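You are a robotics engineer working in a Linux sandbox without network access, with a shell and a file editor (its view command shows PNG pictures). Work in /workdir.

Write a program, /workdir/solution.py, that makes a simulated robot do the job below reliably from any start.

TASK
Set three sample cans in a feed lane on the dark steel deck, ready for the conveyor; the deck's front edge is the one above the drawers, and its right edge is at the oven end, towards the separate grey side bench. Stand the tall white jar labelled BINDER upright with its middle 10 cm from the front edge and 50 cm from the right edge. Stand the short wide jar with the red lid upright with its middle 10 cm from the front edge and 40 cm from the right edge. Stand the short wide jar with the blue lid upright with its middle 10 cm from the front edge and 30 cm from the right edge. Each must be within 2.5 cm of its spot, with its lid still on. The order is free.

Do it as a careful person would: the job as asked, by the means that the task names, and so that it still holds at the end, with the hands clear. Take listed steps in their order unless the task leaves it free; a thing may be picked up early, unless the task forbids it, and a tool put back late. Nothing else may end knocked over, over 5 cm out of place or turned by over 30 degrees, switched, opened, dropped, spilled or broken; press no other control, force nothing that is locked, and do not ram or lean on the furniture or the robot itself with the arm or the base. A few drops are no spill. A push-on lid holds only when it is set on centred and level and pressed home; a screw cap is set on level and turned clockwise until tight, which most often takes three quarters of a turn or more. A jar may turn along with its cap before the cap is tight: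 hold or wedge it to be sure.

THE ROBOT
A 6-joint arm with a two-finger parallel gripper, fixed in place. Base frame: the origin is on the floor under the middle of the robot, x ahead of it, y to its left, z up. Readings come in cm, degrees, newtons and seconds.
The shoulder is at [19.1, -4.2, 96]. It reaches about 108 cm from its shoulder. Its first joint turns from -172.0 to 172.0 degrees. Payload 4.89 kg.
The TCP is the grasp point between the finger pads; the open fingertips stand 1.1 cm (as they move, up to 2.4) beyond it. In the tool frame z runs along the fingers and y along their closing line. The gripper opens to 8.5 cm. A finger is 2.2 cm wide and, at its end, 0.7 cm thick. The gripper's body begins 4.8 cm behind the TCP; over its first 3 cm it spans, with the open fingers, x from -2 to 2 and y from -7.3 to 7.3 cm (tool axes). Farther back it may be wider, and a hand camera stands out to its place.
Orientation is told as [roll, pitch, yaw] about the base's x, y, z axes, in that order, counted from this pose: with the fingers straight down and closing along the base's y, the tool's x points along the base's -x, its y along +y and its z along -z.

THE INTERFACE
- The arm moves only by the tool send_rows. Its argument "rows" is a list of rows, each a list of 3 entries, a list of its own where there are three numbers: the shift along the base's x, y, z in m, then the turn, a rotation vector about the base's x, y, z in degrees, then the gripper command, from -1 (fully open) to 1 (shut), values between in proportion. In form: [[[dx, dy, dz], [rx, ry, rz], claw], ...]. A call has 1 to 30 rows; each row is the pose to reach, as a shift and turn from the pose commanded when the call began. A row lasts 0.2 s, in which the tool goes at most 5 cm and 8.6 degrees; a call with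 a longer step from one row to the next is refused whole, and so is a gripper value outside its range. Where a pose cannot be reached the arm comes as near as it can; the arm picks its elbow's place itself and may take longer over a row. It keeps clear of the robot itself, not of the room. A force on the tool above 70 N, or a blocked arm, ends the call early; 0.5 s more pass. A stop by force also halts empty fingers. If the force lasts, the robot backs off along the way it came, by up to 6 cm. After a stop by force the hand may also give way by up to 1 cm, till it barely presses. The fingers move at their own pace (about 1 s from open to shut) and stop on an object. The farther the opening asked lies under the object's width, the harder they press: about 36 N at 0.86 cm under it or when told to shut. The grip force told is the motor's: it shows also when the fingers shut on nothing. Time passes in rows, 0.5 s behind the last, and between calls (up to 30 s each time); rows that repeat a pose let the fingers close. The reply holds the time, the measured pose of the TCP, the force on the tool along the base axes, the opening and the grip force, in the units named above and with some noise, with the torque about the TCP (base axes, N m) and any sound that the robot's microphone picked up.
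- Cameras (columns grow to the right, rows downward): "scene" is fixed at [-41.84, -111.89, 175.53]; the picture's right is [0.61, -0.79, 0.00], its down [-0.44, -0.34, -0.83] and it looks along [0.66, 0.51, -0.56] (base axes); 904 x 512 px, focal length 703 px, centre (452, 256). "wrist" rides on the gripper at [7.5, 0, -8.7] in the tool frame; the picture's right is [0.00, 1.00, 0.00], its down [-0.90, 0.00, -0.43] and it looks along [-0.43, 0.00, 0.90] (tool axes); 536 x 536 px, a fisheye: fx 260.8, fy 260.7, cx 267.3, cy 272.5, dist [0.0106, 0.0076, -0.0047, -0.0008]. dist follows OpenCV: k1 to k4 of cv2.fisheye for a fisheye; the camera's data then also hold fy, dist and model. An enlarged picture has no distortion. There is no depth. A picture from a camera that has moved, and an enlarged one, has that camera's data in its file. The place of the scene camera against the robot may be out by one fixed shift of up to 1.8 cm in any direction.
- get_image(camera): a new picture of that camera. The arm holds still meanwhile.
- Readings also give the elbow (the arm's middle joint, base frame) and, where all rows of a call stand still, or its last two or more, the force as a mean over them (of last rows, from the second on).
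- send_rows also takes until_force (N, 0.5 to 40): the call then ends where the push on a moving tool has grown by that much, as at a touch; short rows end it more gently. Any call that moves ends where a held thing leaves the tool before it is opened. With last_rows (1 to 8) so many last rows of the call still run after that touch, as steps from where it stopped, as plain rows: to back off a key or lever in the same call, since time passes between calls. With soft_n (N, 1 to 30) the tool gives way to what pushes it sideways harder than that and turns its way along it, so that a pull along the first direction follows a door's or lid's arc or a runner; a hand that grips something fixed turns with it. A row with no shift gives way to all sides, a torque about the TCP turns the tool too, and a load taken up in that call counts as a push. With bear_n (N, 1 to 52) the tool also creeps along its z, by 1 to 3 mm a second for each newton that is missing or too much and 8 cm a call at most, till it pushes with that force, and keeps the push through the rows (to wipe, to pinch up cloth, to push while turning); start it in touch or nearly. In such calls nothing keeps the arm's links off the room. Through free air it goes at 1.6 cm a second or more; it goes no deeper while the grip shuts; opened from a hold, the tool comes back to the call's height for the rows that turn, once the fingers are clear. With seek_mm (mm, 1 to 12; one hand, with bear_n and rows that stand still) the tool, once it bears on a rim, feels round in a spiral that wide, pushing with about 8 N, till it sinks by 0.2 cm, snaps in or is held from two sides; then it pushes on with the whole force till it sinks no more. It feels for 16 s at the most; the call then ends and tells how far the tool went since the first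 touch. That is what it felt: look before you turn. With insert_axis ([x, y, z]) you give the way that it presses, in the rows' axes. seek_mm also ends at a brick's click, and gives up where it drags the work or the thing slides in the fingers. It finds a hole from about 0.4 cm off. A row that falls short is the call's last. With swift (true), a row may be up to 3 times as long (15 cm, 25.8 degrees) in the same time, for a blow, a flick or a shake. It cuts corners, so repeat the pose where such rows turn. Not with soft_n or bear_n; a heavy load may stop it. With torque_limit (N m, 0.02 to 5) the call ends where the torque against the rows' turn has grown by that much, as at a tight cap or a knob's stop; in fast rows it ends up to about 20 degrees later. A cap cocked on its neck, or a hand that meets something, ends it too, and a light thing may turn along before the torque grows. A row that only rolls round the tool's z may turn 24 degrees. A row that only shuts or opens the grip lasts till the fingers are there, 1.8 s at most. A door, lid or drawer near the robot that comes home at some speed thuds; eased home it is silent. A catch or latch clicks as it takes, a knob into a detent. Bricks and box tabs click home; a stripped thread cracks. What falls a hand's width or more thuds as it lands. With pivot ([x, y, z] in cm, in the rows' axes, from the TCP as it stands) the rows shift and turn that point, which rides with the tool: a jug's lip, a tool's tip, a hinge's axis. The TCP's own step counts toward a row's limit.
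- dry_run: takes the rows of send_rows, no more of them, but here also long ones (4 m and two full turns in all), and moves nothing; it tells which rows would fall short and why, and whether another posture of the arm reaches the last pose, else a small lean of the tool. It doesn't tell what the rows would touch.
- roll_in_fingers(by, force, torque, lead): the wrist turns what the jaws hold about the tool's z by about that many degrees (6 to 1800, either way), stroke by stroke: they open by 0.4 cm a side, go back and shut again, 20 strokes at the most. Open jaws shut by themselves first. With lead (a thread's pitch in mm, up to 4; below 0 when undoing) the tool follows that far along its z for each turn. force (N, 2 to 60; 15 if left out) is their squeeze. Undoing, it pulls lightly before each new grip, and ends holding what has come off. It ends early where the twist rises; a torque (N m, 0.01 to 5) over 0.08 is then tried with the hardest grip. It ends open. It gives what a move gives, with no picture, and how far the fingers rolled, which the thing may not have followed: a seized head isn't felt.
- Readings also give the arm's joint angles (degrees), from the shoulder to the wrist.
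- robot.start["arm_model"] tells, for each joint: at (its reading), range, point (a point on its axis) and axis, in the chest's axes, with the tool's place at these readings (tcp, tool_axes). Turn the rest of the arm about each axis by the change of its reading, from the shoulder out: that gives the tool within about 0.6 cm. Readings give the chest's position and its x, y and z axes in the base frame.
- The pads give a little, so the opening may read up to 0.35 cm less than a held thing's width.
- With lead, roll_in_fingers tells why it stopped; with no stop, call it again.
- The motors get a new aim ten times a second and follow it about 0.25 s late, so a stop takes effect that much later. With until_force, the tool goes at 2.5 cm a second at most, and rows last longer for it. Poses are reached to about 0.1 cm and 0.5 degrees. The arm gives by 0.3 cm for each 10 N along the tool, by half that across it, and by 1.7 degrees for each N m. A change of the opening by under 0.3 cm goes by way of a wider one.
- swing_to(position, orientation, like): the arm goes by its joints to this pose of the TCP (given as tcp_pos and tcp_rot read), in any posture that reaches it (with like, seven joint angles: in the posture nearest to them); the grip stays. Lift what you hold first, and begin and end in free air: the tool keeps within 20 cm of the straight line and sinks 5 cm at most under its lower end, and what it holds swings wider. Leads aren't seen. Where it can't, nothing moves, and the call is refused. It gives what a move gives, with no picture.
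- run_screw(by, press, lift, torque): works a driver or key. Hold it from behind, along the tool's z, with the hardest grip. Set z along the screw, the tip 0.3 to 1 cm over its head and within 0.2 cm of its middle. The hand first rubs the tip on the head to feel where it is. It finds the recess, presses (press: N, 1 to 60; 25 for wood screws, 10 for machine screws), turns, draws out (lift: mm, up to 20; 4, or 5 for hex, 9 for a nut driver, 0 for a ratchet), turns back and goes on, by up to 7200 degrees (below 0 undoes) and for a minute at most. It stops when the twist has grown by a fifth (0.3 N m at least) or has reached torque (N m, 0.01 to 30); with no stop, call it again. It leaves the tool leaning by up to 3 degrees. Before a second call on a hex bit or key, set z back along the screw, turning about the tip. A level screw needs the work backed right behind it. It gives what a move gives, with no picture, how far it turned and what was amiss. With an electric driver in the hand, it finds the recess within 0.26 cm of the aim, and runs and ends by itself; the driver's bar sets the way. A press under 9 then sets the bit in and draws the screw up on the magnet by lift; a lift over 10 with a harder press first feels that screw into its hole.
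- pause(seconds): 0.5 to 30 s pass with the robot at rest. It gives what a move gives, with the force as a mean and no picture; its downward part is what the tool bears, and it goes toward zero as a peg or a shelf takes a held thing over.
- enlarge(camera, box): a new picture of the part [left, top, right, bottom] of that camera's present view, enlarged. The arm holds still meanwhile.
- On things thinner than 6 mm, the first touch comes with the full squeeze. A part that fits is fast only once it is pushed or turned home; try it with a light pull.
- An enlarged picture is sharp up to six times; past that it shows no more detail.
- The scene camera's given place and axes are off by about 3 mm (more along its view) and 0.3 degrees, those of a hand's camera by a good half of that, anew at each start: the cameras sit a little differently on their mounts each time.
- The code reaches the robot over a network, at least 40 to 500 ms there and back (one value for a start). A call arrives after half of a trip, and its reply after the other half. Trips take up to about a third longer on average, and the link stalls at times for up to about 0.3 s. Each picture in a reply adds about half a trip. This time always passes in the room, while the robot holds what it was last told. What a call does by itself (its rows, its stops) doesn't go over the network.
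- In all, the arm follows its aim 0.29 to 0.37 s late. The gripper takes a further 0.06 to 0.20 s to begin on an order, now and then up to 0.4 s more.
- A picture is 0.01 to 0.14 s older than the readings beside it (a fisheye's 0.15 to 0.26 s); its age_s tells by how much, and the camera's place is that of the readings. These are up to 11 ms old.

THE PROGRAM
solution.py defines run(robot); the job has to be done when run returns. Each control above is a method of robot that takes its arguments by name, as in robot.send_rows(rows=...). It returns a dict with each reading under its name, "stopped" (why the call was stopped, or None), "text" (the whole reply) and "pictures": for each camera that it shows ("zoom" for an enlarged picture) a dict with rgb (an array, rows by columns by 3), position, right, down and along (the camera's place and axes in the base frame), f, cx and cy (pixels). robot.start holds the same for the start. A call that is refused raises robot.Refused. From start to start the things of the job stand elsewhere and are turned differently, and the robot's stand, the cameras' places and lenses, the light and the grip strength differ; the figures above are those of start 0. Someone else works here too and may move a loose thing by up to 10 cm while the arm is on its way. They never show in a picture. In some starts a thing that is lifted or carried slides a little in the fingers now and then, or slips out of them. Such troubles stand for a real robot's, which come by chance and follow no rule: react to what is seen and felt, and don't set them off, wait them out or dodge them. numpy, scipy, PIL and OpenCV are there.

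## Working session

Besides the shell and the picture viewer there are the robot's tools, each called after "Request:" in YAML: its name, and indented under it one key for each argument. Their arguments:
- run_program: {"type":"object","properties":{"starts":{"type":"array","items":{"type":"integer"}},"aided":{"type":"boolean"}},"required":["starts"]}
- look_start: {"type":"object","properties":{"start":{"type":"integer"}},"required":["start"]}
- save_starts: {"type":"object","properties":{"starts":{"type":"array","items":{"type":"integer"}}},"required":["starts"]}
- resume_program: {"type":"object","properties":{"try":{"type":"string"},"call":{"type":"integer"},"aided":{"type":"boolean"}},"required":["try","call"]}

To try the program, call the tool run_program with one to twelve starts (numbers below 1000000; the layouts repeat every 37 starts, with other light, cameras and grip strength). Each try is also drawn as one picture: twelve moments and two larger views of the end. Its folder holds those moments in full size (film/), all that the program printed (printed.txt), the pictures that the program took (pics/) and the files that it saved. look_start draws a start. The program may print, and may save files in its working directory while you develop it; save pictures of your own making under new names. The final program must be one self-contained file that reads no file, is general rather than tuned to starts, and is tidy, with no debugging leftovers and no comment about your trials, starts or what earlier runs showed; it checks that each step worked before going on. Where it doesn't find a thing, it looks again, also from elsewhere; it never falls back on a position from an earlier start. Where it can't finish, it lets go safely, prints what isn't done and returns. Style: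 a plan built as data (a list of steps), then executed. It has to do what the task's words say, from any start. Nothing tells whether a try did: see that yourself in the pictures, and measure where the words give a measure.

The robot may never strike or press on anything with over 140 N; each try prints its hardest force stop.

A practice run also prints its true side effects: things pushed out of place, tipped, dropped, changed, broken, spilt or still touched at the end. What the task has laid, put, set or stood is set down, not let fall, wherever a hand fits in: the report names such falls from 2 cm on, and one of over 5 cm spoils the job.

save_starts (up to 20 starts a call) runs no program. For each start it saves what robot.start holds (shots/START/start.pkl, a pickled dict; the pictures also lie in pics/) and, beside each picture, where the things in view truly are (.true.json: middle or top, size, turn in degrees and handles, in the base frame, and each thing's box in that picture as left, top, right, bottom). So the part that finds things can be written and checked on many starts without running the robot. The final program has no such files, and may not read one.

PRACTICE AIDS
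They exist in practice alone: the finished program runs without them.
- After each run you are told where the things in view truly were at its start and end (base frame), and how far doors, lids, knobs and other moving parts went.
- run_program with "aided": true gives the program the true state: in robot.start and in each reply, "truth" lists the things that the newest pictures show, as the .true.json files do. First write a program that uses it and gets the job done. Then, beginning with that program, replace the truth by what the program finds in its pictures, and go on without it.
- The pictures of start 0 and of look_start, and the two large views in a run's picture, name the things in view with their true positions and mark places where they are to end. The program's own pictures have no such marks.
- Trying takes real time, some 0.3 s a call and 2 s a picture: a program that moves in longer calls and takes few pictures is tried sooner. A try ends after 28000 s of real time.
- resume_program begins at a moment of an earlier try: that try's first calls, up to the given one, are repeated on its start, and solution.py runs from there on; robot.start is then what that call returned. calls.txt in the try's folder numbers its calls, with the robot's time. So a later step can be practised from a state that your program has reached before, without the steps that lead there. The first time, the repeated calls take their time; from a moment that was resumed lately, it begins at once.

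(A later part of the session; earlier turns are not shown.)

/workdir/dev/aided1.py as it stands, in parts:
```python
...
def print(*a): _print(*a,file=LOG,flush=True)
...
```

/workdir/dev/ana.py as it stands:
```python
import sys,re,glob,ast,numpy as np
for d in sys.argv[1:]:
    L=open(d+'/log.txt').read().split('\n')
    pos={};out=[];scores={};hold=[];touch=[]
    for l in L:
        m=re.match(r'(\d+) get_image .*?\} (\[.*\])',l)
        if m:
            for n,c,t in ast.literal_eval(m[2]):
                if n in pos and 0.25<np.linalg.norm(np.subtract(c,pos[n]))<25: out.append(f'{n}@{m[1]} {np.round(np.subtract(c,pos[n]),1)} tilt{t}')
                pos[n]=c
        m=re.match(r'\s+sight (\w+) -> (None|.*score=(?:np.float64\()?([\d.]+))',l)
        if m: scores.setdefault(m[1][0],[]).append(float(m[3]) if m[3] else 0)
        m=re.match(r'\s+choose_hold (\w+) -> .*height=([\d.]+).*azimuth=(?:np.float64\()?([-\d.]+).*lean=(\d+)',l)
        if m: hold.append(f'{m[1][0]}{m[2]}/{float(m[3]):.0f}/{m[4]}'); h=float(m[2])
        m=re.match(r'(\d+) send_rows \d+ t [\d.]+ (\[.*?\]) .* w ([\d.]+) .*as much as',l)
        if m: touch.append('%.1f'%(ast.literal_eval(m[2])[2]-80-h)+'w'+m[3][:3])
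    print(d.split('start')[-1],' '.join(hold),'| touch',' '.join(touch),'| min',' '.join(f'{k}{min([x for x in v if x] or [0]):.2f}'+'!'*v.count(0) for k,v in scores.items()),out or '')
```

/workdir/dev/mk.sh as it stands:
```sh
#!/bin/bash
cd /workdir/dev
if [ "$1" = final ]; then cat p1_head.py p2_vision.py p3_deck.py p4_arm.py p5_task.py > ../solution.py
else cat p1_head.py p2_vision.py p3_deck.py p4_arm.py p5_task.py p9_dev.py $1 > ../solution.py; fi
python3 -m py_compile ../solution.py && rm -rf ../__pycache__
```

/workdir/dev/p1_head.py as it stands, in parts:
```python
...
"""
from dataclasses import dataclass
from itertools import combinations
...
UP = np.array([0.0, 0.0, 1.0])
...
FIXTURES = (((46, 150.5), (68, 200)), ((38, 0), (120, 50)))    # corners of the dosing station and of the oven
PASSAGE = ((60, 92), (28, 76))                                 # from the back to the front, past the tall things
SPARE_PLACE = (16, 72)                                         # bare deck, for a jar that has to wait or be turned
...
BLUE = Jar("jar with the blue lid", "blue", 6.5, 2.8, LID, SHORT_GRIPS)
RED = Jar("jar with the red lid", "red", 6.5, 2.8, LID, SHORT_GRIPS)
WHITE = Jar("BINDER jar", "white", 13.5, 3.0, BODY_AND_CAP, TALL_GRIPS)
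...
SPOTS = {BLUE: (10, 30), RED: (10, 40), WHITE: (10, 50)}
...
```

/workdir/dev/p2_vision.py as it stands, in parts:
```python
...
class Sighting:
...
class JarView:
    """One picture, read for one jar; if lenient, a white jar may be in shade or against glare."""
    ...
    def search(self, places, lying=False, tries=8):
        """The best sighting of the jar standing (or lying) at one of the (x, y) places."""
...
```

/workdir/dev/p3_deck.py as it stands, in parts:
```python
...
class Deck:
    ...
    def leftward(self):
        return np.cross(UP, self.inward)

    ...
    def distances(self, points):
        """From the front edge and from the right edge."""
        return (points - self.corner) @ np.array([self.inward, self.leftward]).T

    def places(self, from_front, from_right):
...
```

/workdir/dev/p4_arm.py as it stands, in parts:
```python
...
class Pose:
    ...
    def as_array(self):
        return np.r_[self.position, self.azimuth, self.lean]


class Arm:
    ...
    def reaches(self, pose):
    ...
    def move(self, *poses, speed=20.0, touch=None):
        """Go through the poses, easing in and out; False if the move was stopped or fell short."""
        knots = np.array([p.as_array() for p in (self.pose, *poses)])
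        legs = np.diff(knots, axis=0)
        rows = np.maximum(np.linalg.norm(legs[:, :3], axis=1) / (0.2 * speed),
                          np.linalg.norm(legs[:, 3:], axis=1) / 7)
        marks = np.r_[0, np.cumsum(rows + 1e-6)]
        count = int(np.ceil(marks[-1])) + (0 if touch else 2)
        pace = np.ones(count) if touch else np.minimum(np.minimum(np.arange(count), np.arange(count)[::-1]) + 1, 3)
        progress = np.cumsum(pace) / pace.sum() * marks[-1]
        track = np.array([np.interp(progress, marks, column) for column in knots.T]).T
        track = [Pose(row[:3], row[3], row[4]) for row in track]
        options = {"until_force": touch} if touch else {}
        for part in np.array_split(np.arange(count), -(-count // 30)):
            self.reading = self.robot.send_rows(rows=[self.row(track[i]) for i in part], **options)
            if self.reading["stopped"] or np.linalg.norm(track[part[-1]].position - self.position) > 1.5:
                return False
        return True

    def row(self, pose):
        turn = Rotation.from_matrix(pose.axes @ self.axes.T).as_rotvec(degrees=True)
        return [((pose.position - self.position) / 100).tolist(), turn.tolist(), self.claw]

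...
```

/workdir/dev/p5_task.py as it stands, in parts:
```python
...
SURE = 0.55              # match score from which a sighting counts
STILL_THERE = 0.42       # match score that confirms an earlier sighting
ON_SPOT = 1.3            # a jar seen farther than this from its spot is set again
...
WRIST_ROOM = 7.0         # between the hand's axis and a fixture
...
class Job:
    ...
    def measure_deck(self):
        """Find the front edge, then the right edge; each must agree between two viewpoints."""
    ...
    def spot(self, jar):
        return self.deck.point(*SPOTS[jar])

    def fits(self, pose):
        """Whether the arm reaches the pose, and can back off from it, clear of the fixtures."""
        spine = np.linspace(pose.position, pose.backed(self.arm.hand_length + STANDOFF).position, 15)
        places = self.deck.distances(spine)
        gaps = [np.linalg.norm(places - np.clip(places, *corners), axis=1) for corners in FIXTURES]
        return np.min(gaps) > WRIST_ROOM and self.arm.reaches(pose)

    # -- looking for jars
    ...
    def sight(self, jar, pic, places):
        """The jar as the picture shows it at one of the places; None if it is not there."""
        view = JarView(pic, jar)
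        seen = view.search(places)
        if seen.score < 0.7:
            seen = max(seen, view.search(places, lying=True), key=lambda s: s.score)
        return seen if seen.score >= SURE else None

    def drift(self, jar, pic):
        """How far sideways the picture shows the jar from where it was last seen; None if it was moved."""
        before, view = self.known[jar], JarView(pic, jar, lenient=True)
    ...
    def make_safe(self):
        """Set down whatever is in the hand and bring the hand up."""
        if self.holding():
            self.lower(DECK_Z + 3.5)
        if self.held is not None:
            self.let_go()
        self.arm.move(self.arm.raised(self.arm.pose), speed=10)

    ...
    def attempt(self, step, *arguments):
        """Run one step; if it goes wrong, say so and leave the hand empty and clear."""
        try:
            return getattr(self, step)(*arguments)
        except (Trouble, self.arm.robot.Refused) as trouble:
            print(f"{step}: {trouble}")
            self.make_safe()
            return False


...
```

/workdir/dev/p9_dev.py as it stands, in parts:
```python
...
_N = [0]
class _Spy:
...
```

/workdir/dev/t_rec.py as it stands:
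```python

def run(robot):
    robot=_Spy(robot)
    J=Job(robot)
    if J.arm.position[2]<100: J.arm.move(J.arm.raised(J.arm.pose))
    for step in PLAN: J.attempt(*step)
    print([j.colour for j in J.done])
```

```bash
cd /workdir/dev; for r in 019_start200003 019_start200008; do sed 's/Hold(grip=Grip(height=/H /; s/width.*cost=0.0), pose=Pose(position=array//; s/stopped in row.*/STOP/' ../runs/$r/log.txt | grep -B1 "sight\|choose\|drift" | grep -v "^--" | tail -n +22 | sed "s/get_image {'camera': 'wrist'} //; s/('bind[^)]*)//" | cut -c1-150 | grep -v "axis=array(\[0., 0., 1.\])" | awk '/^[0-9]/{p=$0;next}{print substr(p,1,4) $0}' ; echo; done
```

```text
46 [    sight blue -> None
48 [    sight blue -> None
50 [    sight blue -> None
52 [    sight red -> None
54 [    sight red -> Sighting(middle=array([65.01,  5.99, 82.8 ]), axis=array([-0.77, -0.63,  0.  ]), score=0.6276046880786446)
56 [    sight red -> None
61 [    drift red -> [ 0.05 -0.2   0.  ]
63 [    drift red -> [ 0.05 -0.2   0.  ]
73 [    sight red -> Sighting(middle=array([ 36.11, -50.2 ,  82.8 ]), axis=array([ 0.94, -0.33, -0.  ]), score=0.8058267172482658)
73 [    choose_hold red -> H 4.4, ([ 37.2 , -50.57,  82.8 ]), azimuth=np.float64(-19.25), lean=0), cost=5.0)
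76 [    drift red -> None
79 [    sight red -> Sighting(middle=array([ 36.15, -50.28,  82.8 ]), axis=array([ 0.94, -0.33, -0.  ]), score=0.6773256965078268)
79 [    choose_hold red -> H 4.4, ([ 37.24, -50.66,  82.8 ]), azimuth=np.float64(-199.25000000000003), lean=0), cost=5.0)
82 [    drift red -> [0.07 0.21 0.  ]
84 [    drift red -> [0.02 0.06 0.  ]
93 [    sight red -> Sighting(middle=array([ 35.73, -40.92,  82.8 ]), axis=array([ 1.  ,  0.01, -0.  ]), score=0.8917244749400866)
93 [    choose_hold red -> H 4.4, ([ 36.88, -40.91,  82.8 ]), azimuth=np.float64(0.4999999999999716), lean=-50), cost=0.0)
96 [    drift red -> [ 0.   -0.06  0.  ]
98 [    drift red -> [-0.    0.02  0.  ]
112     drift blue -> [ 0.1 -0.2  0. ]
114     drift blue -> [ 0.15 -0.2   0.  ]
124     sight blue -> Sighting(middle=array([ 35.75, -31.6 ,  82.8 ]), axis=array([-0.35, -0.94, -0.  ]), score=0.8053895065001938)
124     choose_hold blue -> H 4.4, ([ 35.35, -32.68,  82.8 ]), azimuth=np.float64(-110.25000000000001), lean=-50), cost=0.0)
127     drift blue -> [-0.03  0.01  0.  ]
129     drift blue -> [-0.02  0.01  0.  ]
143     drift red -> [ 0.   -0.15  0.  ]
145     drift red -> [ 0.   -0.15  0.  ]
155     sight red -> Sighting(middle=array([ 38.63, -13.72,  82.8 ]), axis=array([ 0.33,  0.94, -0.  ]), score=0.9065649747848511)
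155     choose_hold red -> H 4.4, ([ 39.02, -12.64,  82.8 ]), azimuth=np.float64(70.5), lean=-50), cost=0.0)
158     drift red -> [ 0.07 -0.02  0.  ]
160     drift red -> [-0.02  0.01  0.  ]

46 [    sight blue -> None
48 [    sight blue -> None
50 [    sight blue -> None
52 [    sight red -> None
54 [    sight red -> Sighting(middle=array([69.9 ,  6.28, 82.8 ]), axis=array([-0.68, -0.73, -0.  ]), score=0.6400915851950628)
56 [    sight red -> None
61 [    drift red -> [ 0.15 -0.35  0.  ]
63 [    drift red -> [ 0.2  -0.35  0.  ]
73 [    sight red -> Sighting(middle=array([ 40.72, -50.91,  82.8 ]), axis=array([ 0.93, -0.37, -0.  ]), score=0.8325869489572127)
73 [    choose_hold red -> H 4.4, ([ 41.79, -51.34,  82.8 ]), azimuth=np.float64(-21.5), lean=0), cost=5.0)
76 [    drift red -> None
79 [    sight red -> Sighting(middle=array([ 40.8 , -50.99,  82.8 ]), axis=array([ 0.94, -0.35, -0.  ]), score=0.6813213771210069)
79 [    choose_hold red -> H 4.4, ([ 41.88, -51.4 ,  82.8 ]), azimuth=np.float64(-200.50000000000003), lean=0), cost=5.0)
82 [    drift red -> [0.04 0.1  0.  ]
84 [    drift red -> [0.03 0.08 0.  ]
93 [    sight red -> Sighting(middle=array([ 40.8, -41.3,  82.8]), axis=array([ 1.  , -0.05, -0.  ]), score=0.8765119065495561)
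93 [    choose_hold red -> H 4.4, ([ 41.95, -41.36,  82.8 ]), azimuth=np.float64(-3.0), lean=-50), cost=0.0)
96 [    drift red -> [-0.   -0.01  0.  ]
98 [    drift red -> [0.   0.07 0.  ]
112     drift blue -> [ 0.3  -0.15  0.  ]
114     drift blue -> [ 0.35 -0.2   0.  ]
124     sight blue -> Sighting(middle=array([ 40.94, -32.42,  82.8 ]), axis=array([-0.33, -0.94, -0.  ]), score=0.7707282859423668)
124     choose_hold blue -> H 4.4, ([ 40.55, -33.5 ,  82.8 ]), azimuth=np.float64(-109.50000000000001), lean=-50), cost=0.0)
127     drift blue -> [ 0.05 -0.02  0.  ]
129     drift blue -> [-0.01  0.    0.  ]
143     drift red -> [ 0.1 -0.3  0. ]
145     drift red -> [ 0.15 -0.4   0.  ]
155     sight red -> Sighting(middle=array([ 43.25, -14.45,  82.8 ]), axis=array([ 0.36,  0.93, -0.  ]), score=0.9094635367393493)
155     choose_hold red -> H 4.4, ([ 43.66, -13.37,  82.8 ]), azimuth=np.float64(68.75), lean=-50), cost=0.0)
158     drift red -> [-0.06  0.02  0.  ]
160     drift red -> [-0.13  0.05  0.  ]
```

```bash
cd /workdir/dev; ls ../runs/016_start200005 | grep -v pkl; cat ../runs/016_start200005/printed.txt; cat t_cyc.py; grep get_image ../runs/016_start200005/log.txt | cut -c1-150 | sed "s/get_image {'camera': 'wrist'} //" | tail -30 | cut -c1-60
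```

```text
calls.txt
film
film.png
log.txt
pics
printed.txt
solution.py
deck [  20.92 -112.8 ] yaw -0.13
STOP 39 [77.69, -4.12, 100.12] stopped in row 9: the held thing left the tool; the commanded pose is now the measured one
! carry white call 39
Traceback (most recent call last):
  File "solution.py", line 852, in run
    if ok: a.move(q.shifted(-1.5*UP),speed=2.5,touch=4)
           ~~~~~~^^^^^^^^^^^^^^^^^^^^^^^^^^^^^^^^^^^^^^
  File "solution.py", line 407, in move
    self.reading = self.robot.send_rows(rows=[self.row(track[i]) for i in part], **options)
                   ~~~~~~~~~~~~~~~~~~~~^^^^^^^^^^^^^^^^^^^^^^^^^^^^^^^^^^^^^^^^^^^^^^^^^^^^
  File "solution.py", line 802, in call
    r = f(**k); _N[0] += 1
Refused: row 1 steps farther than a row can; nothing moved

def run(robot):
    r0=robot; robot=_Spy(robot)
    J=Job(robot); a=J.arm
    def T(name):
        r=r0.get_image(camera="wrist")
        t=[t for t in r["truth"] if t["name"]==name][0]
        return np.array(t["centre"]),t["tilt"]
    J.measure_deck()
    J.stand_on_spot(BLUE); J.stand_on_spot(WHITE)
    for jar,name,g,lean in ((WHITE,"binder jar",TALL_GRIPS[0],42),(RED,"iron ore jar",SHORT_GRIPS[0],20)):
        if jar is RED: a.travel(J.viewpoint(21,82,28,-5,8))
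        out=[]
        for i in range(8):
            c,tilt=T(name)
            if tilt>10: out.append("TILT %s"%tilt); break
            p=Pose(c*[1,1,0]+(80+g.height)*UP,a.bearing(c),lean)
            a.travel(p.backed(10)); a.set_opening(g.opening); a.move(p,speed=6); a.set_opening(0)
            w=[a.opening]; ok=a.move(p.shifted(3*UP),speed=6); w.append(a.opening)
            d=[T(name)[0][2]-a.position[2]]
            q=J.deck.point(12,(110,75)[i%2] if jar is RED else (110,50)[i%2],g.height); q=Pose(q,a.bearing(q),lean)
            ok=ok and a.move(p.shifted(10*UP),q.shifted(10*UP),speed=15); w.append(a.opening)
            c2,t2=T(name); d.append(c2[2]-a.position[2])
            d=np.array(d)-(c[2]-p.position[2])
            out.append("%.1f,%.1f"%tuple(d)+("" if abs(t2)<2 else " t%d"%t2)+("" if ok else " LOST %s %s"%(w,a.reading["stopped"])))
            if ok: a.move(q.shifted(-1.5*UP),speed=2.5,touch=4)
            a.set_opening(g.width+2.2); J.withdraw()
        print(jar.colour," | ".join(out))
2 [('bind', [90.3, 2.7, 86.6], 0), ('iron', [51.5, -25.7, 83
4 [('bind', [90.3, 2.7, 86.6], 0), ('iron', [51.5, -25.7, 83
7 [('bind', [90.3, 2.7, 86.6], 0), ('iron', [51.5, -25.7, 83
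10 [('bind', [90.3, 2.7, 86.6], 0), ('iron', [51.5, -25.7, 8
12 [('bind', [90.3, 2.7, 86.6], 0), ('iron', [51.5, -25.7, 8
15 [('bind', [90.3, 2.7, 86.6], 0), ('iron', [51.5, -25.7, 8
17 [('bind', [90.3, 2.7, 86.6], 0), ('iron', [51.5, -25.7, 8
26 [('bind', [90.3, 2.7, 86.6], 0), ('iron', [51.5, -25.7, 8
28 [('bind', [90.3, 2.7, 86.6], 0), ('iron', [51.5, -25.7, 8
30 [('bind', [90.3, 2.7, 86.6], 0), ('iron', [51.5, -25.7, 8
33 [('bind', [90.3, 2.7, 86.6], 0), ('iron', [51.5, -25.7, 8
35 [('bind', [90.3, 2.7, 86.6], 0), ('iron', [51.5, -25.7, 8
43 [('bind', [85.2, 0.9, 86.6], 0), ('iron', [51.5, -25.7, 8
46 [('bind', [85.2, 0.9, 86.6], 0), ('iron', [51.5, -25.7, 8
48 [('bind', [85.2, 0.9, 86.6], 0), ('iron', [51.5, -25.7, 8
58 [('bind', [31.1, -62.9, 86.6], 0), ('iron', [51.5, -25.7,
```

```bash
cd /workdir/dev; python3 - <<'E'
s=open('p1_head.py').read()
s=s.replace('''PASSAGE = (''','''PANEL = ((28, 108), (46, 150))                                 # corners of the control panel, with its red buttons
PASSAGE = (''')
s=s.replace("from dataclasses","from contextlib import suppress\nfrom dataclasses")
open('p1_head.py','w').write(s)
s=open('p3_deck.py').read()
s=s.replace('''        return (points - self.corner) @ np.array([self.inward, self.leftward]).T
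''','''        return (points[..., :2] - self.corner[:2]) @ np.array([self.inward[:2], self.leftward[:2]]).T

    def gap(self, points, corners):
        """How far the points lie outside the rectangle with these corners."""
        places = self.distances(points)
        return np.linalg.norm(places - np.clip(places, *corners), axis=-1)
''')
open('p3_deck.py','w').write(s)
s=open('p5_task.py').read()
s=s.replace('''        places = self.deck.distances(spine)
        gaps = [np.linalg.norm(places - np.clip(places, *corners), axis=1) for corners in FIXTURES]
        return np.min(gaps) > WRIST_ROOM and self.arm.reaches(pose)
''','''        return min(self.deck.gap(spine, corners).min() for corners in FIXTURES) > WRIST_ROOM and self.arm.reaches(pose)
''')
s=s.replace('''        view = JarView(pic, jar)
        seen = view.search(places)
        if seen.score < 0.7:
            seen = max(seen, view.search(places, lying=True), key=lambda s: s.score)
        return seen if seen.score >= SURE else None
''','''        view = JarView(pic, jar)
        places = places[self.deck.gap(places, PANEL) > 2]
        seen = view.search(places)
        if seen.score < 0.7:
            seen = max(seen, view.search(places, lying=True), key=lambda s: s.score)
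        sure = seen.score >= (SURE if seen.upright else SURE_IF_LYING)
        return seen if sure and self.deck.gap(seen.middle, PANEL) > 0 else None
''')
s=s.replace('''STILL_THERE =''','''SURE_IF_LYING = 0.6      # more things look like a jar on its side
STILL_THERE =''')
s=s.replace('''            self.make_safe()
            return False''','''            with suppress(self.arm.robot.Refused):
                self.make_safe()
            return False''')
open('p5_task.py','w').write(s)
E
./mk.sh t_rec.py; sed -n '36,44p' ../runs/016_start200005/calls.txt
```

```text
36 82.7 s send_rows
37 84.8 s send_rows
38 86.7 s send_rows
39 89.3 s send_rows
40 91.9 s send_rows
41 94.5 s send_rows
42 97.2 s send_rows
43 97.4 s get_image
44 102.0 s send_rows
```

Request:
resume_program:
  try: "016_start200005"
  call: 43
  aided: true

```text
start 200005: the program crashed; ended at 99 s after 2 calls; force stops 0; side effects: none; picture: runs/020_start200005/film.png
truly, at the start (base frame, cm): binder jar middle [90.3, 2.7, 86.6], turned -173.0 degrees; iron ore jar middle [51.5, -25.7, 83.1], turned -90.0 degrees; limestone jar middle [51.5, -34.2, 83.1], turned -90.0 degrees
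truly, at the end (base frame, cm): binder jar middle [50.8, -23.7, 93.1], turned 154.0 degrees; front deck strip top [34.0, -30.0, 80.0], turned -90.0 degrees; iron ore jar middle [51.5, -25.7, 83.1], turned -90.0 degrees; limestone jar middle [31.0, -83.3, 83.1], turned -126.0 degrees; jar cap middle [50.8, -23.7, 99.1], turned 154.0 degrees; jar lid middle [51.5, -25.7, 85.9], turned -90.0 degrees; vial cap middle [50.1, -16.5, 86.5], turned -90.0 degrees; vial cap middle [50.1, -12.3, 86.5], turned -90.0 degrees; rejected sample vial middle [50.1, -16.5, 83.5], turned -90.0 degrees; vial cap middle [50.1, -8.1, 86.5], turned -90.0 degrees; bench scale tare button middle [61.9, -27.2, 81.9], slid to -0.0 (shut 0.0, open 0.2); dosed sample vial middle [50.1, -12.3, 83.5], turned -90.0 degrees; small vial rack middle [52.2, -10.2, 82.1], turned -90.0 degrees; blank vial middle [54.3, -8.1, 83.5], turned -90.0 degrees; sample vial middle [50.1, -8.1, 83.5], turned -90.0 degrees; vial cap middle [50.1, -3.9, 86.5], turned -90.0 degrees
truly, parts that move: bench scale tare button slides from 0 (shut) to 2 (open) mm: -0 at the start, -0 to -0 on the way, -0 at the end; oven door turns from 0 (shut) to 110 (open) degrees: 0 at the start, 0 to 0 on the way, 0 at the end; oven temperature dial turns from 0 (shut) to 270 (open) degrees: 0 at the start, 0 to 0 on the way, 0 at the end; oven switch turns from 0 (shut) to 60 (open) degrees: 0 at the start, 0 to 0 on the way, 0 at the end; cup drawer slides from 0 (shut) to 400 (open) mm: 0 at the start, 0 to 0 on the way, 0 at the end; flux cupboard door turns from 0 (shut) to 110 (open) degrees: 0 at the start, 0 to 0 on the way, 0 at the end; front mixer button slides from 0 (shut) to 4 (open) mm: -0 at the start, -0 to -0 on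 the way, -0 at the end; dose button slides from 0 (shut) to 4 (open) mm: -0 at the start, -0 to -0 on the way, -0 at the end
measure_deck: row 1 steps farther than a row can; nothing moved
Traceback (most recent call last):
  File "solution.py", line 935, in run
    for step in PLAN: J.attempt(*step)
                      ~~~~~~~~~^^^^^^^
  File "solution.py", line 876, in attempt
    return getattr(self, step)(*arguments)
           ~~~~~~~~~~~~~~~~~~~^^^^^^^^^^^^
  File "solution.py", line 846, in stand_on_spot
    seen, room = self.find(jar)
                 ~~~~~~~~~^^^^^
  File "solution.py", line 668, in find
    for hint in self.hints(jar):
                ~~~~~~~~~~^^^^^
  File "solution.py", line 660, in hints
    places = self.deck.places((2, 112), (4, 165))
             ^^^^^^^^^^^^^^^^
AttributeError: 'NoneType' object has no attribute 'places'
```

```bash
cd /workdir/dev; python3 - <<'E'
s=open('p4_arm.py').read()
s=s.replace('''        knots = np.array([p.as_array() for p in (self.pose, *poses)])
''','''        self.straighten()
        knots = np.array([p.as_array() for p in (self.pose, *poses)])
''')
s=s.replace('''    def row(self, pose):''','''    def straighten(self):
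        """Level the closing line, if a stop has left the hand askew."""
        shift, turn, claw = self.row(self.pose)
        count = int(np.linalg.norm(turn) / 3.5)
        if count:
            turns = np.linspace(np.zeros(3), turn, count + 1)[1:].tolist()
            self.reading = self.robot.send_rows(rows=[[shift, part, claw] for part in turns])

    def row(self, pose):''')
open('p4_arm.py','w').write(s)
E
./mk.sh; python3 -c "
for l in (18,15,24,27,9,3,12,30): print(l,[s for s in range(3000,3037) if s%37==l])"
```

```text
18 [3015]
15 [3012]
24 [3021]
27 [3024]
9 [3006]
3 [3000]
12 [3009]
30 [3027]
```

Request:
run_program:
  starts: [200005,55,3012,3021,3024,3006,3000,3027]
  aided: true

```text
start 200005: the program ran to its end; ended at 158 s after 65 calls; force stops 0; side effects: none; picture: runs/021_start200005/film.png
truly, at the start (base frame, cm): binder jar middle [90.3, 2.7, 86.6], turned -173.0 degrees; iron ore jar middle [51.5, -25.7, 83.1], turned -90.0 degrees; limestone jar middle [51.5, -34.2, 83.1], turned -90.0 degrees
truly, at the end (base frame, cm): binder jar middle [31.1, -62.5, 86.6], turned 111.0 degrees; front deck strip top [34.0, -30.0, 80.0], turned -90.0 degrees; iron ore jar middle [31.0, -72.9, 83.1], turned -121.0 degrees; limestone jar middle [30.9, -83.0, 83.1], turned -126.0 degrees; jar cap middle [31.1, -62.5, 92.6], turned 111.0 degrees; jar lid middle [31.0, -72.9, 85.9], turned -121.0 degrees; jar lid middle [30.9, -83.0, 85.9], turned -126.0 degrees; sponge middle [53.0, -51.7, 81.6]; oven door middle [63.6, -77.1, 114.4], turned to 0.0 degrees (shut 0.0, open 110.0); sample spoon middle [55.0, -43.2, 80.7], turned 0.0 degrees
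truly, parts that move: bench scale tare button slides from 0 (shut) to 2 (open) mm: -0 at the start, -0 to -0 on the way, -0 at the end; oven door turns from 0 (shut) to 110 (open) degrees: 0 at the start, 0 to 0 on the way, 0 at the end; oven temperature dial turns from 0 (shut) to 270 (open) degrees: 0 at the start, 0 to 0 on the way, 0 at the end; oven switch turns from 0 (shut) to 60 (open) degrees: 0 at the start, 0 to 0 on the way, 0 at the end; cup drawer slides from 0 (shut) to 400 (open) mm: 0 at the start, 0 to 0 on the way, 0 at the end; flux cupboard door turns from 0 (shut) to 110 (open) degrees: 0 at the start, 0 to 0 on the way, 0 at the end; emergency stop button slides from 0 (shut) to 8 (open) mm: 0 at the start, 0 to 0 on the way, 0 at the end; rear mixer button slides from 0 (shut) to 4 (open) mm: -0 at the start, -0 to -0 on the way, -0 at the end
deck [  20.94 -112.82] yaw -0.10
The jar with the blue lid stands on its spot.
The jar with the red lid stands on its spot.
The BINDER jar stands on its spot.

start 55: the program ran to its end; ended at 151 s after 65 calls; force stops 0; side effects: none; picture: runs/021_start55/film.png
truly, at the start (base frame, cm): binder jar middle [108.9, 10.5, 86.6], turned 167.0 degrees; front deck strip top [34.0, -30.0, 80.0], turned -90.0 degrees; iron ore jar middle [51.5, -27.0, 83.1], turned -90.0 degrees; limestone jar middle [51.5, -35.5, 83.1], turned -90.0 degrees; jar lid middle [51.5, -27.0, 85.9], turned -90.0 degrees; vial cap middle [50.1, -17.8, 86.5], turned -90.0 degrees; vial cap middle [50.1, -13.6, 86.5], turned -90.0 degrees; jar lid middle [51.5, -35.5, 85.9], turned -90.0 degrees; rejected sample vial middle [50.1, -17.8, 83.5], turned -90.0 degrees; bench scale tare button middle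 [61.9, -28.5, 81.9], slid to -0.0 (shut 0.0, open 0.2); vial cap middle [50.1, -9.4, 86.5], turned -90.0 degrees; dosed sample vial middle [50.1, -13.6, 83.5], turned -90.0 degrees; blank vial middle [54.3, -9.4, 83.5], turned -90.0 degrees; small vial rack middle [52.2, -11.5, 82.1], turned -90.0 degrees; vial cap middle [50.1, -5.2, 86.5], turned -90.0 degrees; bench scale middle [70.5, -23.0, 80.9], turned -90.0 degrees
truly, at the end (base frame, cm): binder jar middle [30.9, -62.9, 86.6], turned 88.0 degrees; front deck strip top [34.0, -30.0, 80.0], turned -90.0 degrees; iron ore jar middle [30.8, -72.5, 83.1], turned -130.0 degrees; limestone jar middle [30.9, -82.5, 83.1], turned -126.0 degrees; jar cap middle [30.9, -62.9, 92.6], turned 88.0 degrees; jar lid middle [30.8, -72.5, 85.9], turned -130.0 degrees; jar lid middle [30.9, -82.5, 85.9], turned -126.0 degrees; sponge middle [53.0, -53.0, 81.6]; sample spoon middle [55.0, -44.5, 80.7], turned 0.0 degrees; oven door middle [63.6, -77.1, 114.4], turned to 0.0 degrees (shut 0.0, open 110.0)
truly, parts that move: bench scale tare button slides from 0 (shut) to 2 (open) mm: -0 at the start, -0 to -0 on the way, -0 at the end; oven door turns from 0 (shut) to 110 (open) degrees: 0 at the start, 0 to 0 on the way, 0 at the end; oven temperature dial turns from 0 (shut) to 270 (open) degrees: 0 at the start, 0 to 0 on the way, 0 at the end; oven switch turns from 0 (shut) to 60 (open) degrees: 0 at the start, 0 to 0 on the way, 0 at the end; cup drawer slides from 0 (shut) to 400 (open) mm: 0 at the start, 0 to 0 on the way, 0 at the end; flux cupboard door turns from 0 (shut) to 110 (open) degrees: 0 at the start, 0 to 0 on the way, 0 at the end; emergency stop button slides from 0 (shut) to 8 (open) mm: 0 at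 the start, 0 to 0 on the way, 0 at the end; grams dial turns from 0 (shut) to 100 (open) degrees: 0 at the start, 0 to 0 on the way, 0 at the end
deck [  20.92 -112.54] yaw 0.10
The jar with the blue lid stands on its spot.
The jar with the red lid stands on its spot.
The BINDER jar stands on its spot.

start 3012: the program ran to its end; ended at 150 s after 65 calls; force stops 0; side effects: none; picture: runs/021_start3012/film.png
truly, at the start (base frame, cm): binder jar middle [106.6, 6.3, 86.6], turned 29.0 degrees; front deck strip top [39.0, -25.0, 80.0], turned -90.0 degrees; iron ore jar middle [56.5, -21.3, 83.1], turned -90.0 degrees; limestone jar middle [56.5, -29.8, 83.1], turned -90.0 degrees; jar lid middle [56.5, -29.8, 85.9], turned -90.0 degrees; sponge middle [58.0, -47.3, 81.6]; oven door middle [68.6, -72.1, 114.4], turned to 0.0 degrees (shut 0.0, open 110.0); jar lid middle [56.5, -21.3, 85.9], turned -90.0 degrees
truly, at the end (base frame, cm): binder jar middle [35.9, -58.0, 86.6], turned -33.0 degrees; front deck strip top [39.0, -25.0, 80.0], turned -90.0 degrees; iron ore jar middle [35.9, -68.1, 83.1], turned -135.0 degrees; limestone jar middle [35.9, -78.1, 83.1], turned -129.0 degrees; jar cap middle [35.9, -58.0, 92.6], turned -33.0 degrees; jar lid middle [35.9, -68.1, 85.9], turned -135.0 degrees; jar lid middle [35.9, -78.1, 85.9], turned -129.0 degrees; sponge middle [58.0, -47.3, 81.6]; oven door middle [68.6, -72.1, 114.4], turned to 0.0 degrees (shut 0.0, open 110.0); sample spoon middle [60.0, -38.8, 80.7], turned 0.0 degrees
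truly, parts that move: oven door turns from 0 (shut) to 110 (open) degrees: 0 at the start, 0 to 0 on the way, 0 at the end; bench scale tare button slides from 0 (shut) to 2 (open) mm: -0 at the start, -0 to -0 on the way, -0 at the end; oven temperature dial turns from 0 (shut) to 270 (open) degrees: 0 at the start, 0 to 0 on the way, 0 at the end; oven switch turns from 0 (shut) to 60 (open) degrees: 0 at the start, 0 to 0 on the way, 0 at the end; cup drawer slides from 0 (shut) to 400 (open) mm: 0 at the start, 0 to 0 on the way, 0 at the end; flux cupboard door turns from 0 (shut) to 110 (open) degrees: 0 at the start, 0 to 0 on the way, 0 at the end; emergency stop button slides from 0 (shut) to 8 (open) mm: 0 at the start, 0 to 0 on the way, 0 at the end; front mixer button slides from 0 (shut) to 4 (open) mm: -0 at the start, -0 to -0 on the way, -0 at the end
deck [  25.76 -107.91] yaw -0.04
The jar with the blue lid stands on its spot.
The jar with the red lid stands on its spot.
The BINDER jar stands on its spot.

start 3021: the program ran to its end; ended at 140 s after 65 calls; force stops 0; side effects: none; picture: runs/021_start3021/film.png
truly, at the start (base frame, cm): binder jar middle [104.5, -9.7, 86.6], turned 104.0 degrees; front deck strip top [34.0, -35.0, 80.0], turned -90.0 degrees; iron ore jar middle [51.5, -38.5, 83.1], turned -90.0 degrees; limestone jar middle [51.5, -47.0, 83.1], turned -90.0 degrees; vial cap middle [50.1, -29.3, 86.5], turned -90.0 degrees; vial cap middle [50.1, -25.1, 86.5], turned -90.0 degrees; jar lid middle [51.5, -38.5, 85.9], turned -90.0 degrees; vial cap middle [50.1, -20.9, 86.5], turned -90.0 degrees; rejected sample vial middle [50.1, -29.3, 83.5], turned -90.0 degrees; dosed sample vial middle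 [50.1, -25.1, 83.5], turned -90.0 degrees; vial cap middle [50.1, -16.7, 86.5], turned -90.0 degrees; jar lid middle [51.5, -47.0, 85.9], turned -90.0 degrees; small vial rack middle [52.2, -23.0, 82.1], turned -90.0 degrees; sample vial middle [50.1, -20.9, 83.5], turned -90.0 degrees; blank vial middle [54.3, -20.9, 83.5], turned -90.0 degrees; sample vial middle [50.1, -16.7, 83.5], turned -90.0 degrees
truly, at the end (base frame, cm): binder jar middle [31.0, -67.8, 86.6], turned -4.0 degrees; front deck strip top [34.0, -35.0, 80.0], turned -90.0 degrees; iron ore jar middle [30.9, -77.6, 83.1], turned -122.0 degrees; limestone jar middle [31.0, -87.7, 83.1], turned -119.0 degrees; jar cap middle [31.0, -67.8, 92.6], turned -4.0 degrees; jar lid middle [30.9, -77.6, 85.9], turned -122.0 degrees; jar lid middle [31.0, -87.7, 85.9], turned -119.0 degrees; sponge middle [53.0, -64.5, 81.6]; sample spoon middle [55.0, -56.0, 80.7], turned 0.0 degrees; oven door middle [63.6, -82.1, 114.4], turned to 0.0 degrees (shut 0.0, open 110.0)
truly, parts that move: oven door turns from 0 (shut) to 110 (open) degrees: 0 at the start, 0 to 0 on the way, 0 at the end; oven temperature dial turns from 0 (shut) to 270 (open) degrees: 0 at the start, 0 to 0 on the way, 0 at the end; oven switch turns from 0 (shut) to 60 (open) degrees: 0 at the start, 0 to 0 on the way, 0 at the end; bench scale tare button slides from 0 (shut) to 2 (open) mm: -0 at the start, -0 to -0 on the way, -0 at the end; flux cupboard door turns from 0 (shut) to 110 (open) degrees: 0 at the start, 0 to 0 on the way, 0 at the end; cup drawer slides from 0 (shut) to 400 (open) mm: 0 at the start, 0 to 0 on the way, 0 at the end; emergency stop button slides from 0 (shut) to 8 (open) mm: 0 at the start, 0 to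 0 on the way, 0 at the end; grams dial turns from 0 (shut) to 100 (open) degrees: 0 at the start, 0 to 0 on the way, 0 at the end
deck [  20.99 -117.92] yaw -0.11
The jar with the blue lid stands on its spot.
The jar with the red lid stands on its spot.
The BINDER jar stands on its spot.

start 3024: the program ran to its end; ended at 146 s after 65 calls; force stops 0; side effects: none; picture: runs/021_start3024/film.png
truly, at the start (base frame, cm): binder jar middle [104.1, 37.6, 86.6], turned -123.0 degrees; front deck strip top [34.0, -30.0, 80.0], turned -90.0 degrees; iron ore jar middle [51.5, -29.0, 83.1], turned -90.0 degrees; limestone jar middle [51.5, -37.5, 83.1], turned -90.0 degrees; jar lid middle [51.5, -29.0, 85.9], turned -90.0 degrees; vial cap middle [50.1, -19.8, 86.5], turned -90.0 degrees; vial cap middle [50.1, -15.6, 86.5], turned -90.0 degrees; jar lid middle [51.5, -37.5, 85.9], turned -90.0 degrees; vial cap middle [50.1, -11.4, 86.5], turned -90.0 degrees; rejected sample vial middle [50.1, -19.8, 83.5], turned -90.0 degrees; bench scale tare button middle [61.9, -30.5, 81.9], slid to -0.0 (shut 0.0, open 0.2); dosed sample vial middle [50.1, -15.6, 83.5], turned -90.0 degrees; blank vial middle [54.3, -11.4, 83.5], turned -90.0 degrees; vial cap middle [50.1, -7.2, 86.5], turned -90.0 degrees; small vial rack middle [52.2, -13.5, 82.1], turned -90.0 degrees; sample vial middle [50.1, -11.4, 83.5], turned -90.0 degrees
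truly, at the end (base frame, cm): binder jar middle [30.7, -62.6, 86.6], turned 111.0 degrees; front deck strip top [34.0, -30.0, 80.0], turned -90.0 degrees; iron ore jar middle [30.7, -72.9, 83.1], turned -129.0 degrees; limestone jar middle [30.5, -82.9, 83.1], turned -124.0 degrees; jar cap middle [30.7, -62.6, 92.6], turned 111.0 degrees; jar lid middle [30.7, -72.9, 85.9], turned -129.0 degrees; jar lid middle [30.5, -82.9, 85.9], turned -124.0 degrees; sponge middle [53.0, -55.0, 81.6]; sample spoon middle [55.0, -46.5, 80.7], turned 0.0 degrees; oven door middle [63.6, -77.1, 114.4], turned to 0.0 degrees (shut 0.0, open 110.0)
truly, parts that move: bench scale tare button slides from 0 (shut) to 2 (open) mm: -0 at the start, -0 to -0 on the way, -0 at the end; oven door turns from 0 (shut) to 110 (open) degrees: 0 at the start, 0 to 0 on the way, 0 at the end; oven temperature dial turns from 0 (shut) to 270 (open) degrees: 0 at the start, 0 to 0 on the way, 0 at the end; oven switch turns from 0 (shut) to 60 (open) degrees: 0 at the start, 0 to 0 on the way, 0 at the end; cup drawer slides from 0 (shut) to 400 (open) mm: 0 at the start, 0 to 0 on the way, 0 at the end; flux cupboard door turns from 0 (shut) to 110 (open) degrees: 0 at the start, 0 to 0 on the way, 0 at the end; emergency stop button slides from 0 (shut) to 8 (open) mm: 0 at the start, 0 to 0 on the way, 0 at the end; front mixer button slides from 0 (shut) to 4 (open) mm: -0 at the start, -0 to -0 on the way, -0 at the end
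deck [  20.6  -113.03] yaw -0.14
The jar with the blue lid stands on its spot.
The jar with the red lid stands on its spot.
The BINDER jar stands on its spot.

start 3006: the program ran to its end; ended at 144 s after 65 calls; force stops 0; side effects: none; picture: runs/021_start3006/film.png
truly, at the start (base frame, cm): binder jar middle [112.3, -8.5, 86.6], turned -179.0 degrees; front deck strip top [34.0, -30.0, 80.0], turned -90.0 degrees; iron ore jar middle [51.5, -33.2, 83.1], turned -90.0 degrees; limestone jar middle [51.5, -41.7, 83.1], turned -90.0 degrees
truly, at the end (base frame, cm): binder jar middle [30.8, -62.7, 86.6], turned 100.0 degrees; front deck strip top [34.0, -30.0, 80.0], turned -90.0 degrees; iron ore jar middle [30.8, -72.5, 83.1], turned -124.0 degrees; limestone jar middle [30.8, -82.5, 83.1], turned -120.0 degrees; jar cap middle [30.8, -62.7, 92.6], turned 100.0 degrees; jar lid middle [30.8, -72.5, 85.9], turned -124.0 degrees; jar lid middle [30.8, -82.5, 85.9], turned -120.0 degrees; sponge middle [53.0, -59.2, 81.6]; sample spoon middle [55.0, -50.7, 80.7], turned 0.0 degrees; oven door middle [63.6, -77.1, 114.4], turned to 0.0 degrees (shut 0.0, open 110.0)
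truly, parts that move: oven door turns from 0 (shut) to 110 (open) degrees: 0 at the start, 0 to 0 on the way, 0 at the end; oven temperature dial turns from 0 (shut) to 270 (open) degrees: 0 at the start, 0 to 0 on the way, 0 at the end; oven switch turns from 0 (shut) to 60 (open) degrees: 0 at the start, 0 to 0 on the way, 0 at the end; bench scale tare button slides from 0 (shut) to 2 (open) mm: -0 at the start, -0 to -0 on the way, -0 at the end; flux cupboard door turns from 0 (shut) to 110 (open) degrees: 0 at the start, 0 to 0 on the way, 0 at the end; cup drawer slides from 0 (shut) to 400 (open) mm: 0 at the start, 0 to 0 on the way, 0 at the end; emergency stop button slides from 0 (shut) to 8 (open) mm: 0 at the start, 0 to 0 on the way, 0 at the end; front mixer button slides from 0 (shut) to 4 (open) mm: -0 at the start, -0 to -0 on the way, -0 at the end
deck [  20.93 -112.78] yaw 0.10
The jar with the blue lid stands on its spot.
The jar with the red lid stands on its spot.
The BINDER jar stands on its spot.

start 3000: the program ran to its end; ended at 144 s after 65 calls; force stops 0; side effects: none; picture: runs/021_start3000/film.png
truly, at the start (base frame, cm): binder jar middle [108.0, 26.0, 86.6], turned -32.0 degrees; front deck strip top [34.0, -40.0, 80.0], turned -90.0 degrees; iron ore jar middle [51.5, -35.8, 83.1], turned -90.0 degrees; limestone jar middle [51.5, -44.3, 83.1], turned -90.0 degrees; vial cap middle [50.1, -26.6, 86.5], turned -90.0 degrees; jar lid middle [51.5, -35.8, 85.9], turned -90.0 degrees; vial cap middle [50.1, -22.4, 86.5], turned -90.0 degrees; jar lid middle [51.5, -44.3, 85.9], turned -90.0 degrees; rejected sample vial middle [50.1, -26.6, 83.5], turned -90.0 degrees; vial cap middle [50.1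, -18.2, 86.5], turned -90.0 degrees; dosed sample vial middle [50.1, -22.4, 83.5], turned -90.0 degrees; vial cap middle [50.1, -14.0, 86.5], turned -90.0 degrees; sample vial middle [50.1, -18.2, 83.5], turned -90.0 degrees; small vial rack middle [52.2, -20.3, 82.1], turned -90.0 degrees; blank vial middle [54.3, -18.2, 83.5], turned -90.0 degrees; bench scale tare button middle [61.9, -37.3, 81.9], slid to -0.0 (shut 0.0, open 0.2)
truly, at the end (base frame, cm): binder jar middle [31.2, -72.7, 86.6], turned -118.0 degrees; front deck strip top [34.0, -40.0, 80.0], turned -90.0 degrees; iron ore jar middle [31.2, -82.7, 83.1], turned -126.0 degrees; limestone jar middle [31.3, -92.9, 83.1], turned -122.0 degrees; jar cap middle [31.2, -72.7, 92.6], turned -118.0 degrees; jar lid middle [31.2, -82.7, 85.9], turned -126.0 degrees; jar lid middle [31.3, -92.9, 85.9], turned -122.0 degrees; sponge middle [53.0, -61.8, 81.6]; oven door middle [63.6, -87.1, 114.4], turned to 0.0 degrees (shut 0.0, open 110.0); sample spoon middle [55.0, -53.3, 80.7], turned 0.0 degrees
truly, parts that move: bench scale tare button slides from 0 (shut) to 2 (open) mm: -0 at the start, -0 to -0 on the way, -0 at the end; oven door turns from 0 (shut) to 110 (open) degrees: 0 at the start, 0 to 0 on the way, 0 at the end; oven temperature dial turns from 0 (shut) to 270 (open) degrees: 0 at the start, 0 to 0 on the way, 0 at the end; oven switch turns from 0 (shut) to 60 (open) degrees: 0 at the start, 0 to 0 on the way, 0 at the end; cup drawer slides from 0 (shut) to 400 (open) mm: 0 at the start, 0 to 0 on the way, 0 at the end; flux cupboard door turns from 0 (shut) to 110 (open) degrees: 0 at the start, 0 to 0 on the way, 0 at the end; emergency stop button slides from 0 (shut) to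 8 (open) mm: 0 at the start, 0 to 0 on the way, 0 at the end; rear mixer button slides from 0 (shut) to 4 (open) mm: -0 at the start, -0 to -0 on the way, -0 at the end
deck [  21.29 -123.01] yaw 0.06
The jar with the blue lid stands on its spot.
The jar with the red lid stands on its spot.
The BINDER jar stands on its spot.

start 3027: the program ran to its end; ended at 150 s after 65 calls; force stops 0; side effects: none; picture: runs/021_start3027/film.png
truly, at the start (base frame, cm): binder jar middle [110.6, 14.0, 86.6], turned 46.0 degrees; front deck strip top [34.0, -40.0, 80.0], turned -90.0 degrees; iron ore jar middle [51.5, -37.0, 83.1], turned -90.0 degrees; limestone jar middle [51.5, -45.5, 83.1], turned -90.0 degrees; vial cap middle [50.1, -19.4, 86.5], turned -90.0 degrees; vial cap middle [50.1, -15.2, 86.5], turned -90.0 degrees; vial cap middle [50.1, -23.6, 86.5], turned -90.0 degrees; vial cap middle [50.1, -27.8, 86.5], turned -90.0 degrees; dosed sample vial middle [50.1, -23.6, 83.5], turned -90.0 degrees; blank vial middle [54.3, -19.4, 83.5], turned -90.0 degrees; rear mixer button middle [52.9, -7.4, 85.6], slid to -0.0 (shut 0.0, open 0.4); blank vial middle [54.3, -15.2, 83.5], turned -90.0 degrees; small vial rack middle [52.2, -21.5, 82.1], turned -90.0 degrees; emergency stop button middle [61.0, -7.0, 87.4], slid to 0.0 (shut 0.0, open 0.8); rejected sample vial middle [50.1, -27.8, 83.5], turned -90.0 degrees; front mixer button middle [52.9, -2.6, 85.6], slid to -0.0 (shut 0.0, open 0.4)
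truly, at the end (base frame, cm): binder jar middle [31.1, -72.3, 86.6], turned -34.0 degrees; front deck strip top [34.0, -40.0, 80.0], turned -90.0 degrees; iron ore jar middle [31.2, -82.7, 83.1], turned -123.0 degrees; limestone jar middle [31.1, -92.6, 83.1], turned -120.0 degrees; jar cap middle [31.1, -72.3, 92.6], turned -34.0 degrees; jar lid middle [31.2, -82.7, 85.9], turned -123.0 degrees; jar lid middle [31.1, -92.6, 85.9], turned -120.0 degrees; sponge middle [53.0, -63.0, 81.6]; sample spoon middle [55.0, -54.5, 80.7], turned 0.0 degrees; oven door middle [63.6, -87.1, 114.4], turned to 0.0 degrees (shut 0.0, open 110.0)
truly, parts that move: rear mixer button slides from 0 (shut) to 4 (open) mm: -0 at the start, -0 to -0 on the way, -0 at the end; emergency stop button slides from 0 (shut) to 8 (open) mm: 0 at the start, 0 to 0 on the way, 0 at the end; front mixer button slides from 0 (shut) to 4 (open) mm: -0 at the start, -0 to -0 on the way, -0 at the end; oven door turns from 0 (shut) to 110 (open) degrees: 0 at the start, 0 to 0 on the way, 0 at the end; oven temperature dial turns from 0 (shut) to 270 (open) degrees: 0 at the start, 0 to 0 on the way, 0 at the end; oven switch turns from 0 (shut) to 60 (open) degrees: 0 at the start, 0 to 0 on the way, 0 at the end; bench scale tare button slides from 0 (shut) to 2 (open) mm: -0 at the start, -0 to -0 on the way, -0 at the end; cup drawer slides from 0 (shut) to 400 (open) mm: 0 at the start, 0 to 0 on the way, 0 at the end
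deck [  21.09 -122.54] yaw -0.09
The jar with the blue lid stands on its spot.
The jar with the red lid stands on its spot.
The BINDER jar stands on its spot.
```

```bash
cd /workdir/dev; python3 ana.py ../runs/021_*; cat p5_task.py | sed -n '1,400p' | awk 'length>120' | wc -l
```

```text
200005 b4.4/-37/20 r4.4/-40/20 w9.8/12/42 | touch 0.1w5.4 0.0w5.5 -0.1w5.6 | min b0.87 r0.71 w0.70 
3000 b4.4/-44/20 r4.4/-38/20 w9.8/19/50 | touch 0.0w5.4 0.1w5.4 -0.0w5.9 | min b0.88 r0.72 w0.68 
3006 b4.4/-42/20 r4.4/-36/20 w9.8/15/58 | touch -0.0w5.5 0.1w5.4 -0.1w5.8 | min b0.85 r0.75 w0.72 
3012 b4.4/-31/20 r4.4/-23/20 w9.8/4/42 | touch 0.2w5.5 0.1w5.5 0.1w5.8 | min b0.87 r0.82 w0.75 
3021 b4.4/-46/20 r4.4/-40/20 w9.8/39/42 | touch -0.1w5.5 0.1w5.4 0.0w5.8 | min b0.87 r0.74 w0.69 
3024 b4.4/-40/20 r4.4/-33/20 w9.8/56/58 | touch 0.0w5.4 -0.0w5.5 0.3w5.6 | min b0.84 r0.69 w0.72 
3027 b4.4/-45/20 r4.4/-39/20 w9.8/8/50 | touch 0.1w5.4 0.1w5.4 0.2w5.6 | min b0.86 r0.70 w0.69 
55 b4.4/-38/20 r4.4/-31/20 w13.0/11/42 | touch -0.0w5.5 0.1w5.5 -0.1w5.0 | min b0.85 r0.78 w0.73 
1
```

View /workdir/runs/021_start55/film.png

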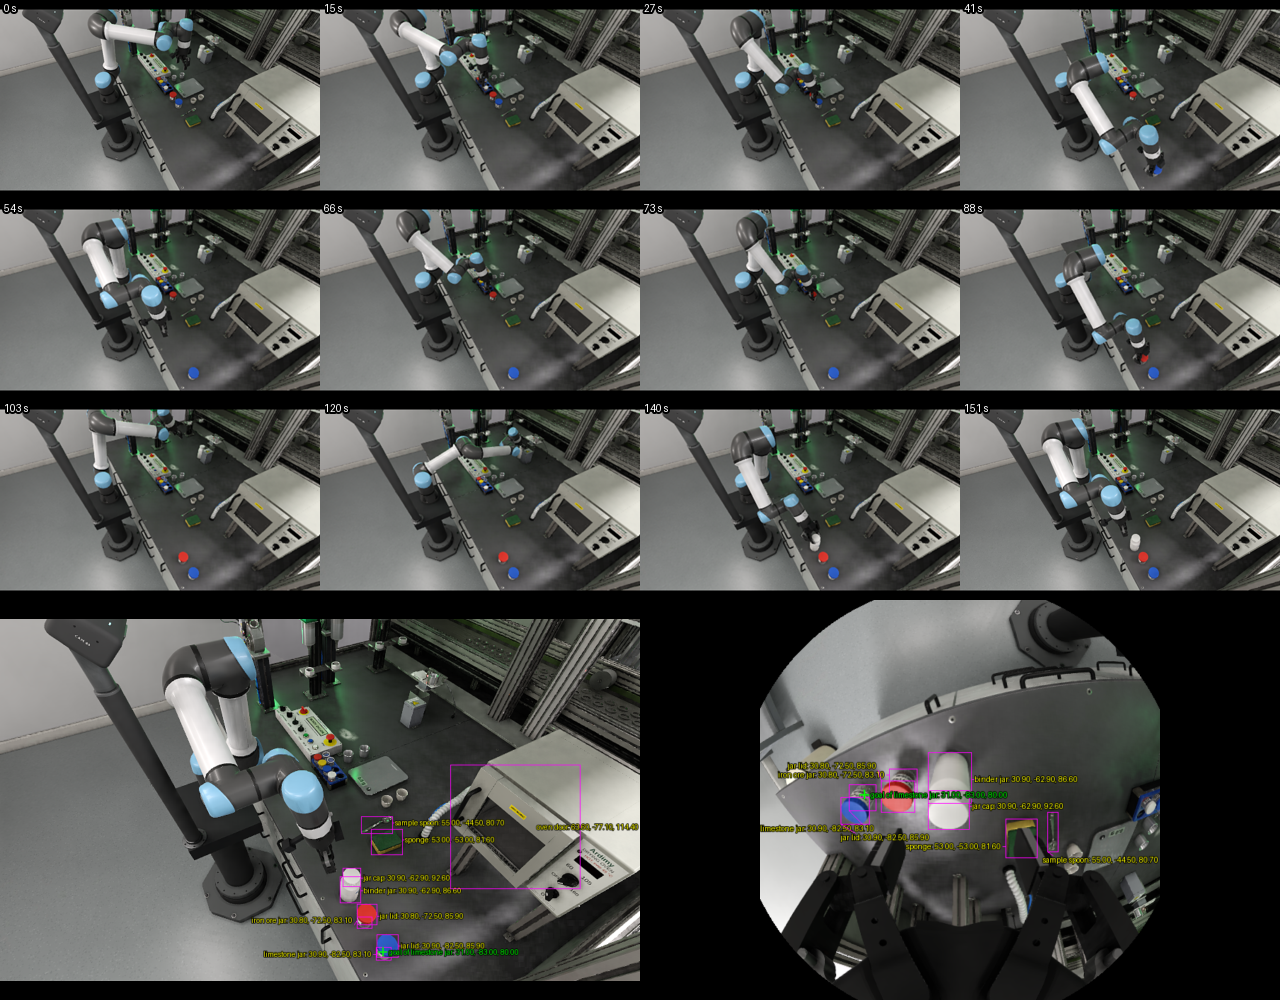

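```bash
cd /workdir/dev; cat > t_mv.py <<'E'

def run(robot):
    robot=_Spy(robot)
    J=Job(robot); a=J.arm
    J.measure_deck(); true=dict(SPOTS)
    mode=int(round(-J.deck.corner[1]))
    if mode<115:
        f0=Job.find; first=set()
        def find(self,jar):
            s,room=f0(self,jar)
            if jar not in first:
                first.add(jar); d={BLUE:(0,-3,0),RED:(-6,-7,0),WHITE:(-2,4,0)}[jar]
                s=Sighting(s.middle+d,s.axis,s.score); self.known[jar]=s
            return s,room
        Job.find=find
        SPOTS.update({BLUE:(14,24),RED:(11,43),WHITE:(6,53)})
        for jar in SPOTS: J.attempt("stand_on_spot",jar)
        SPOTS.update(true)
    else:
        SPOTS[BLUE]=(11,36.5 if mode<120 else 39); J.attempt("stand_on_spot",BLUE); SPOTS.update(true)
        J.known[BLUE]=Sighting(J.spot(BLUE)+3.25*UP,UP,1)
        for jar in (RED,WHITE): J.attempt("stand_on_spot",jar)
    print('check at',_N[0]); J.attempt("check_lane")
    print([j.colour for j in J.done])
E
./mk.sh t_mv.py
```

```text
(no output)
```

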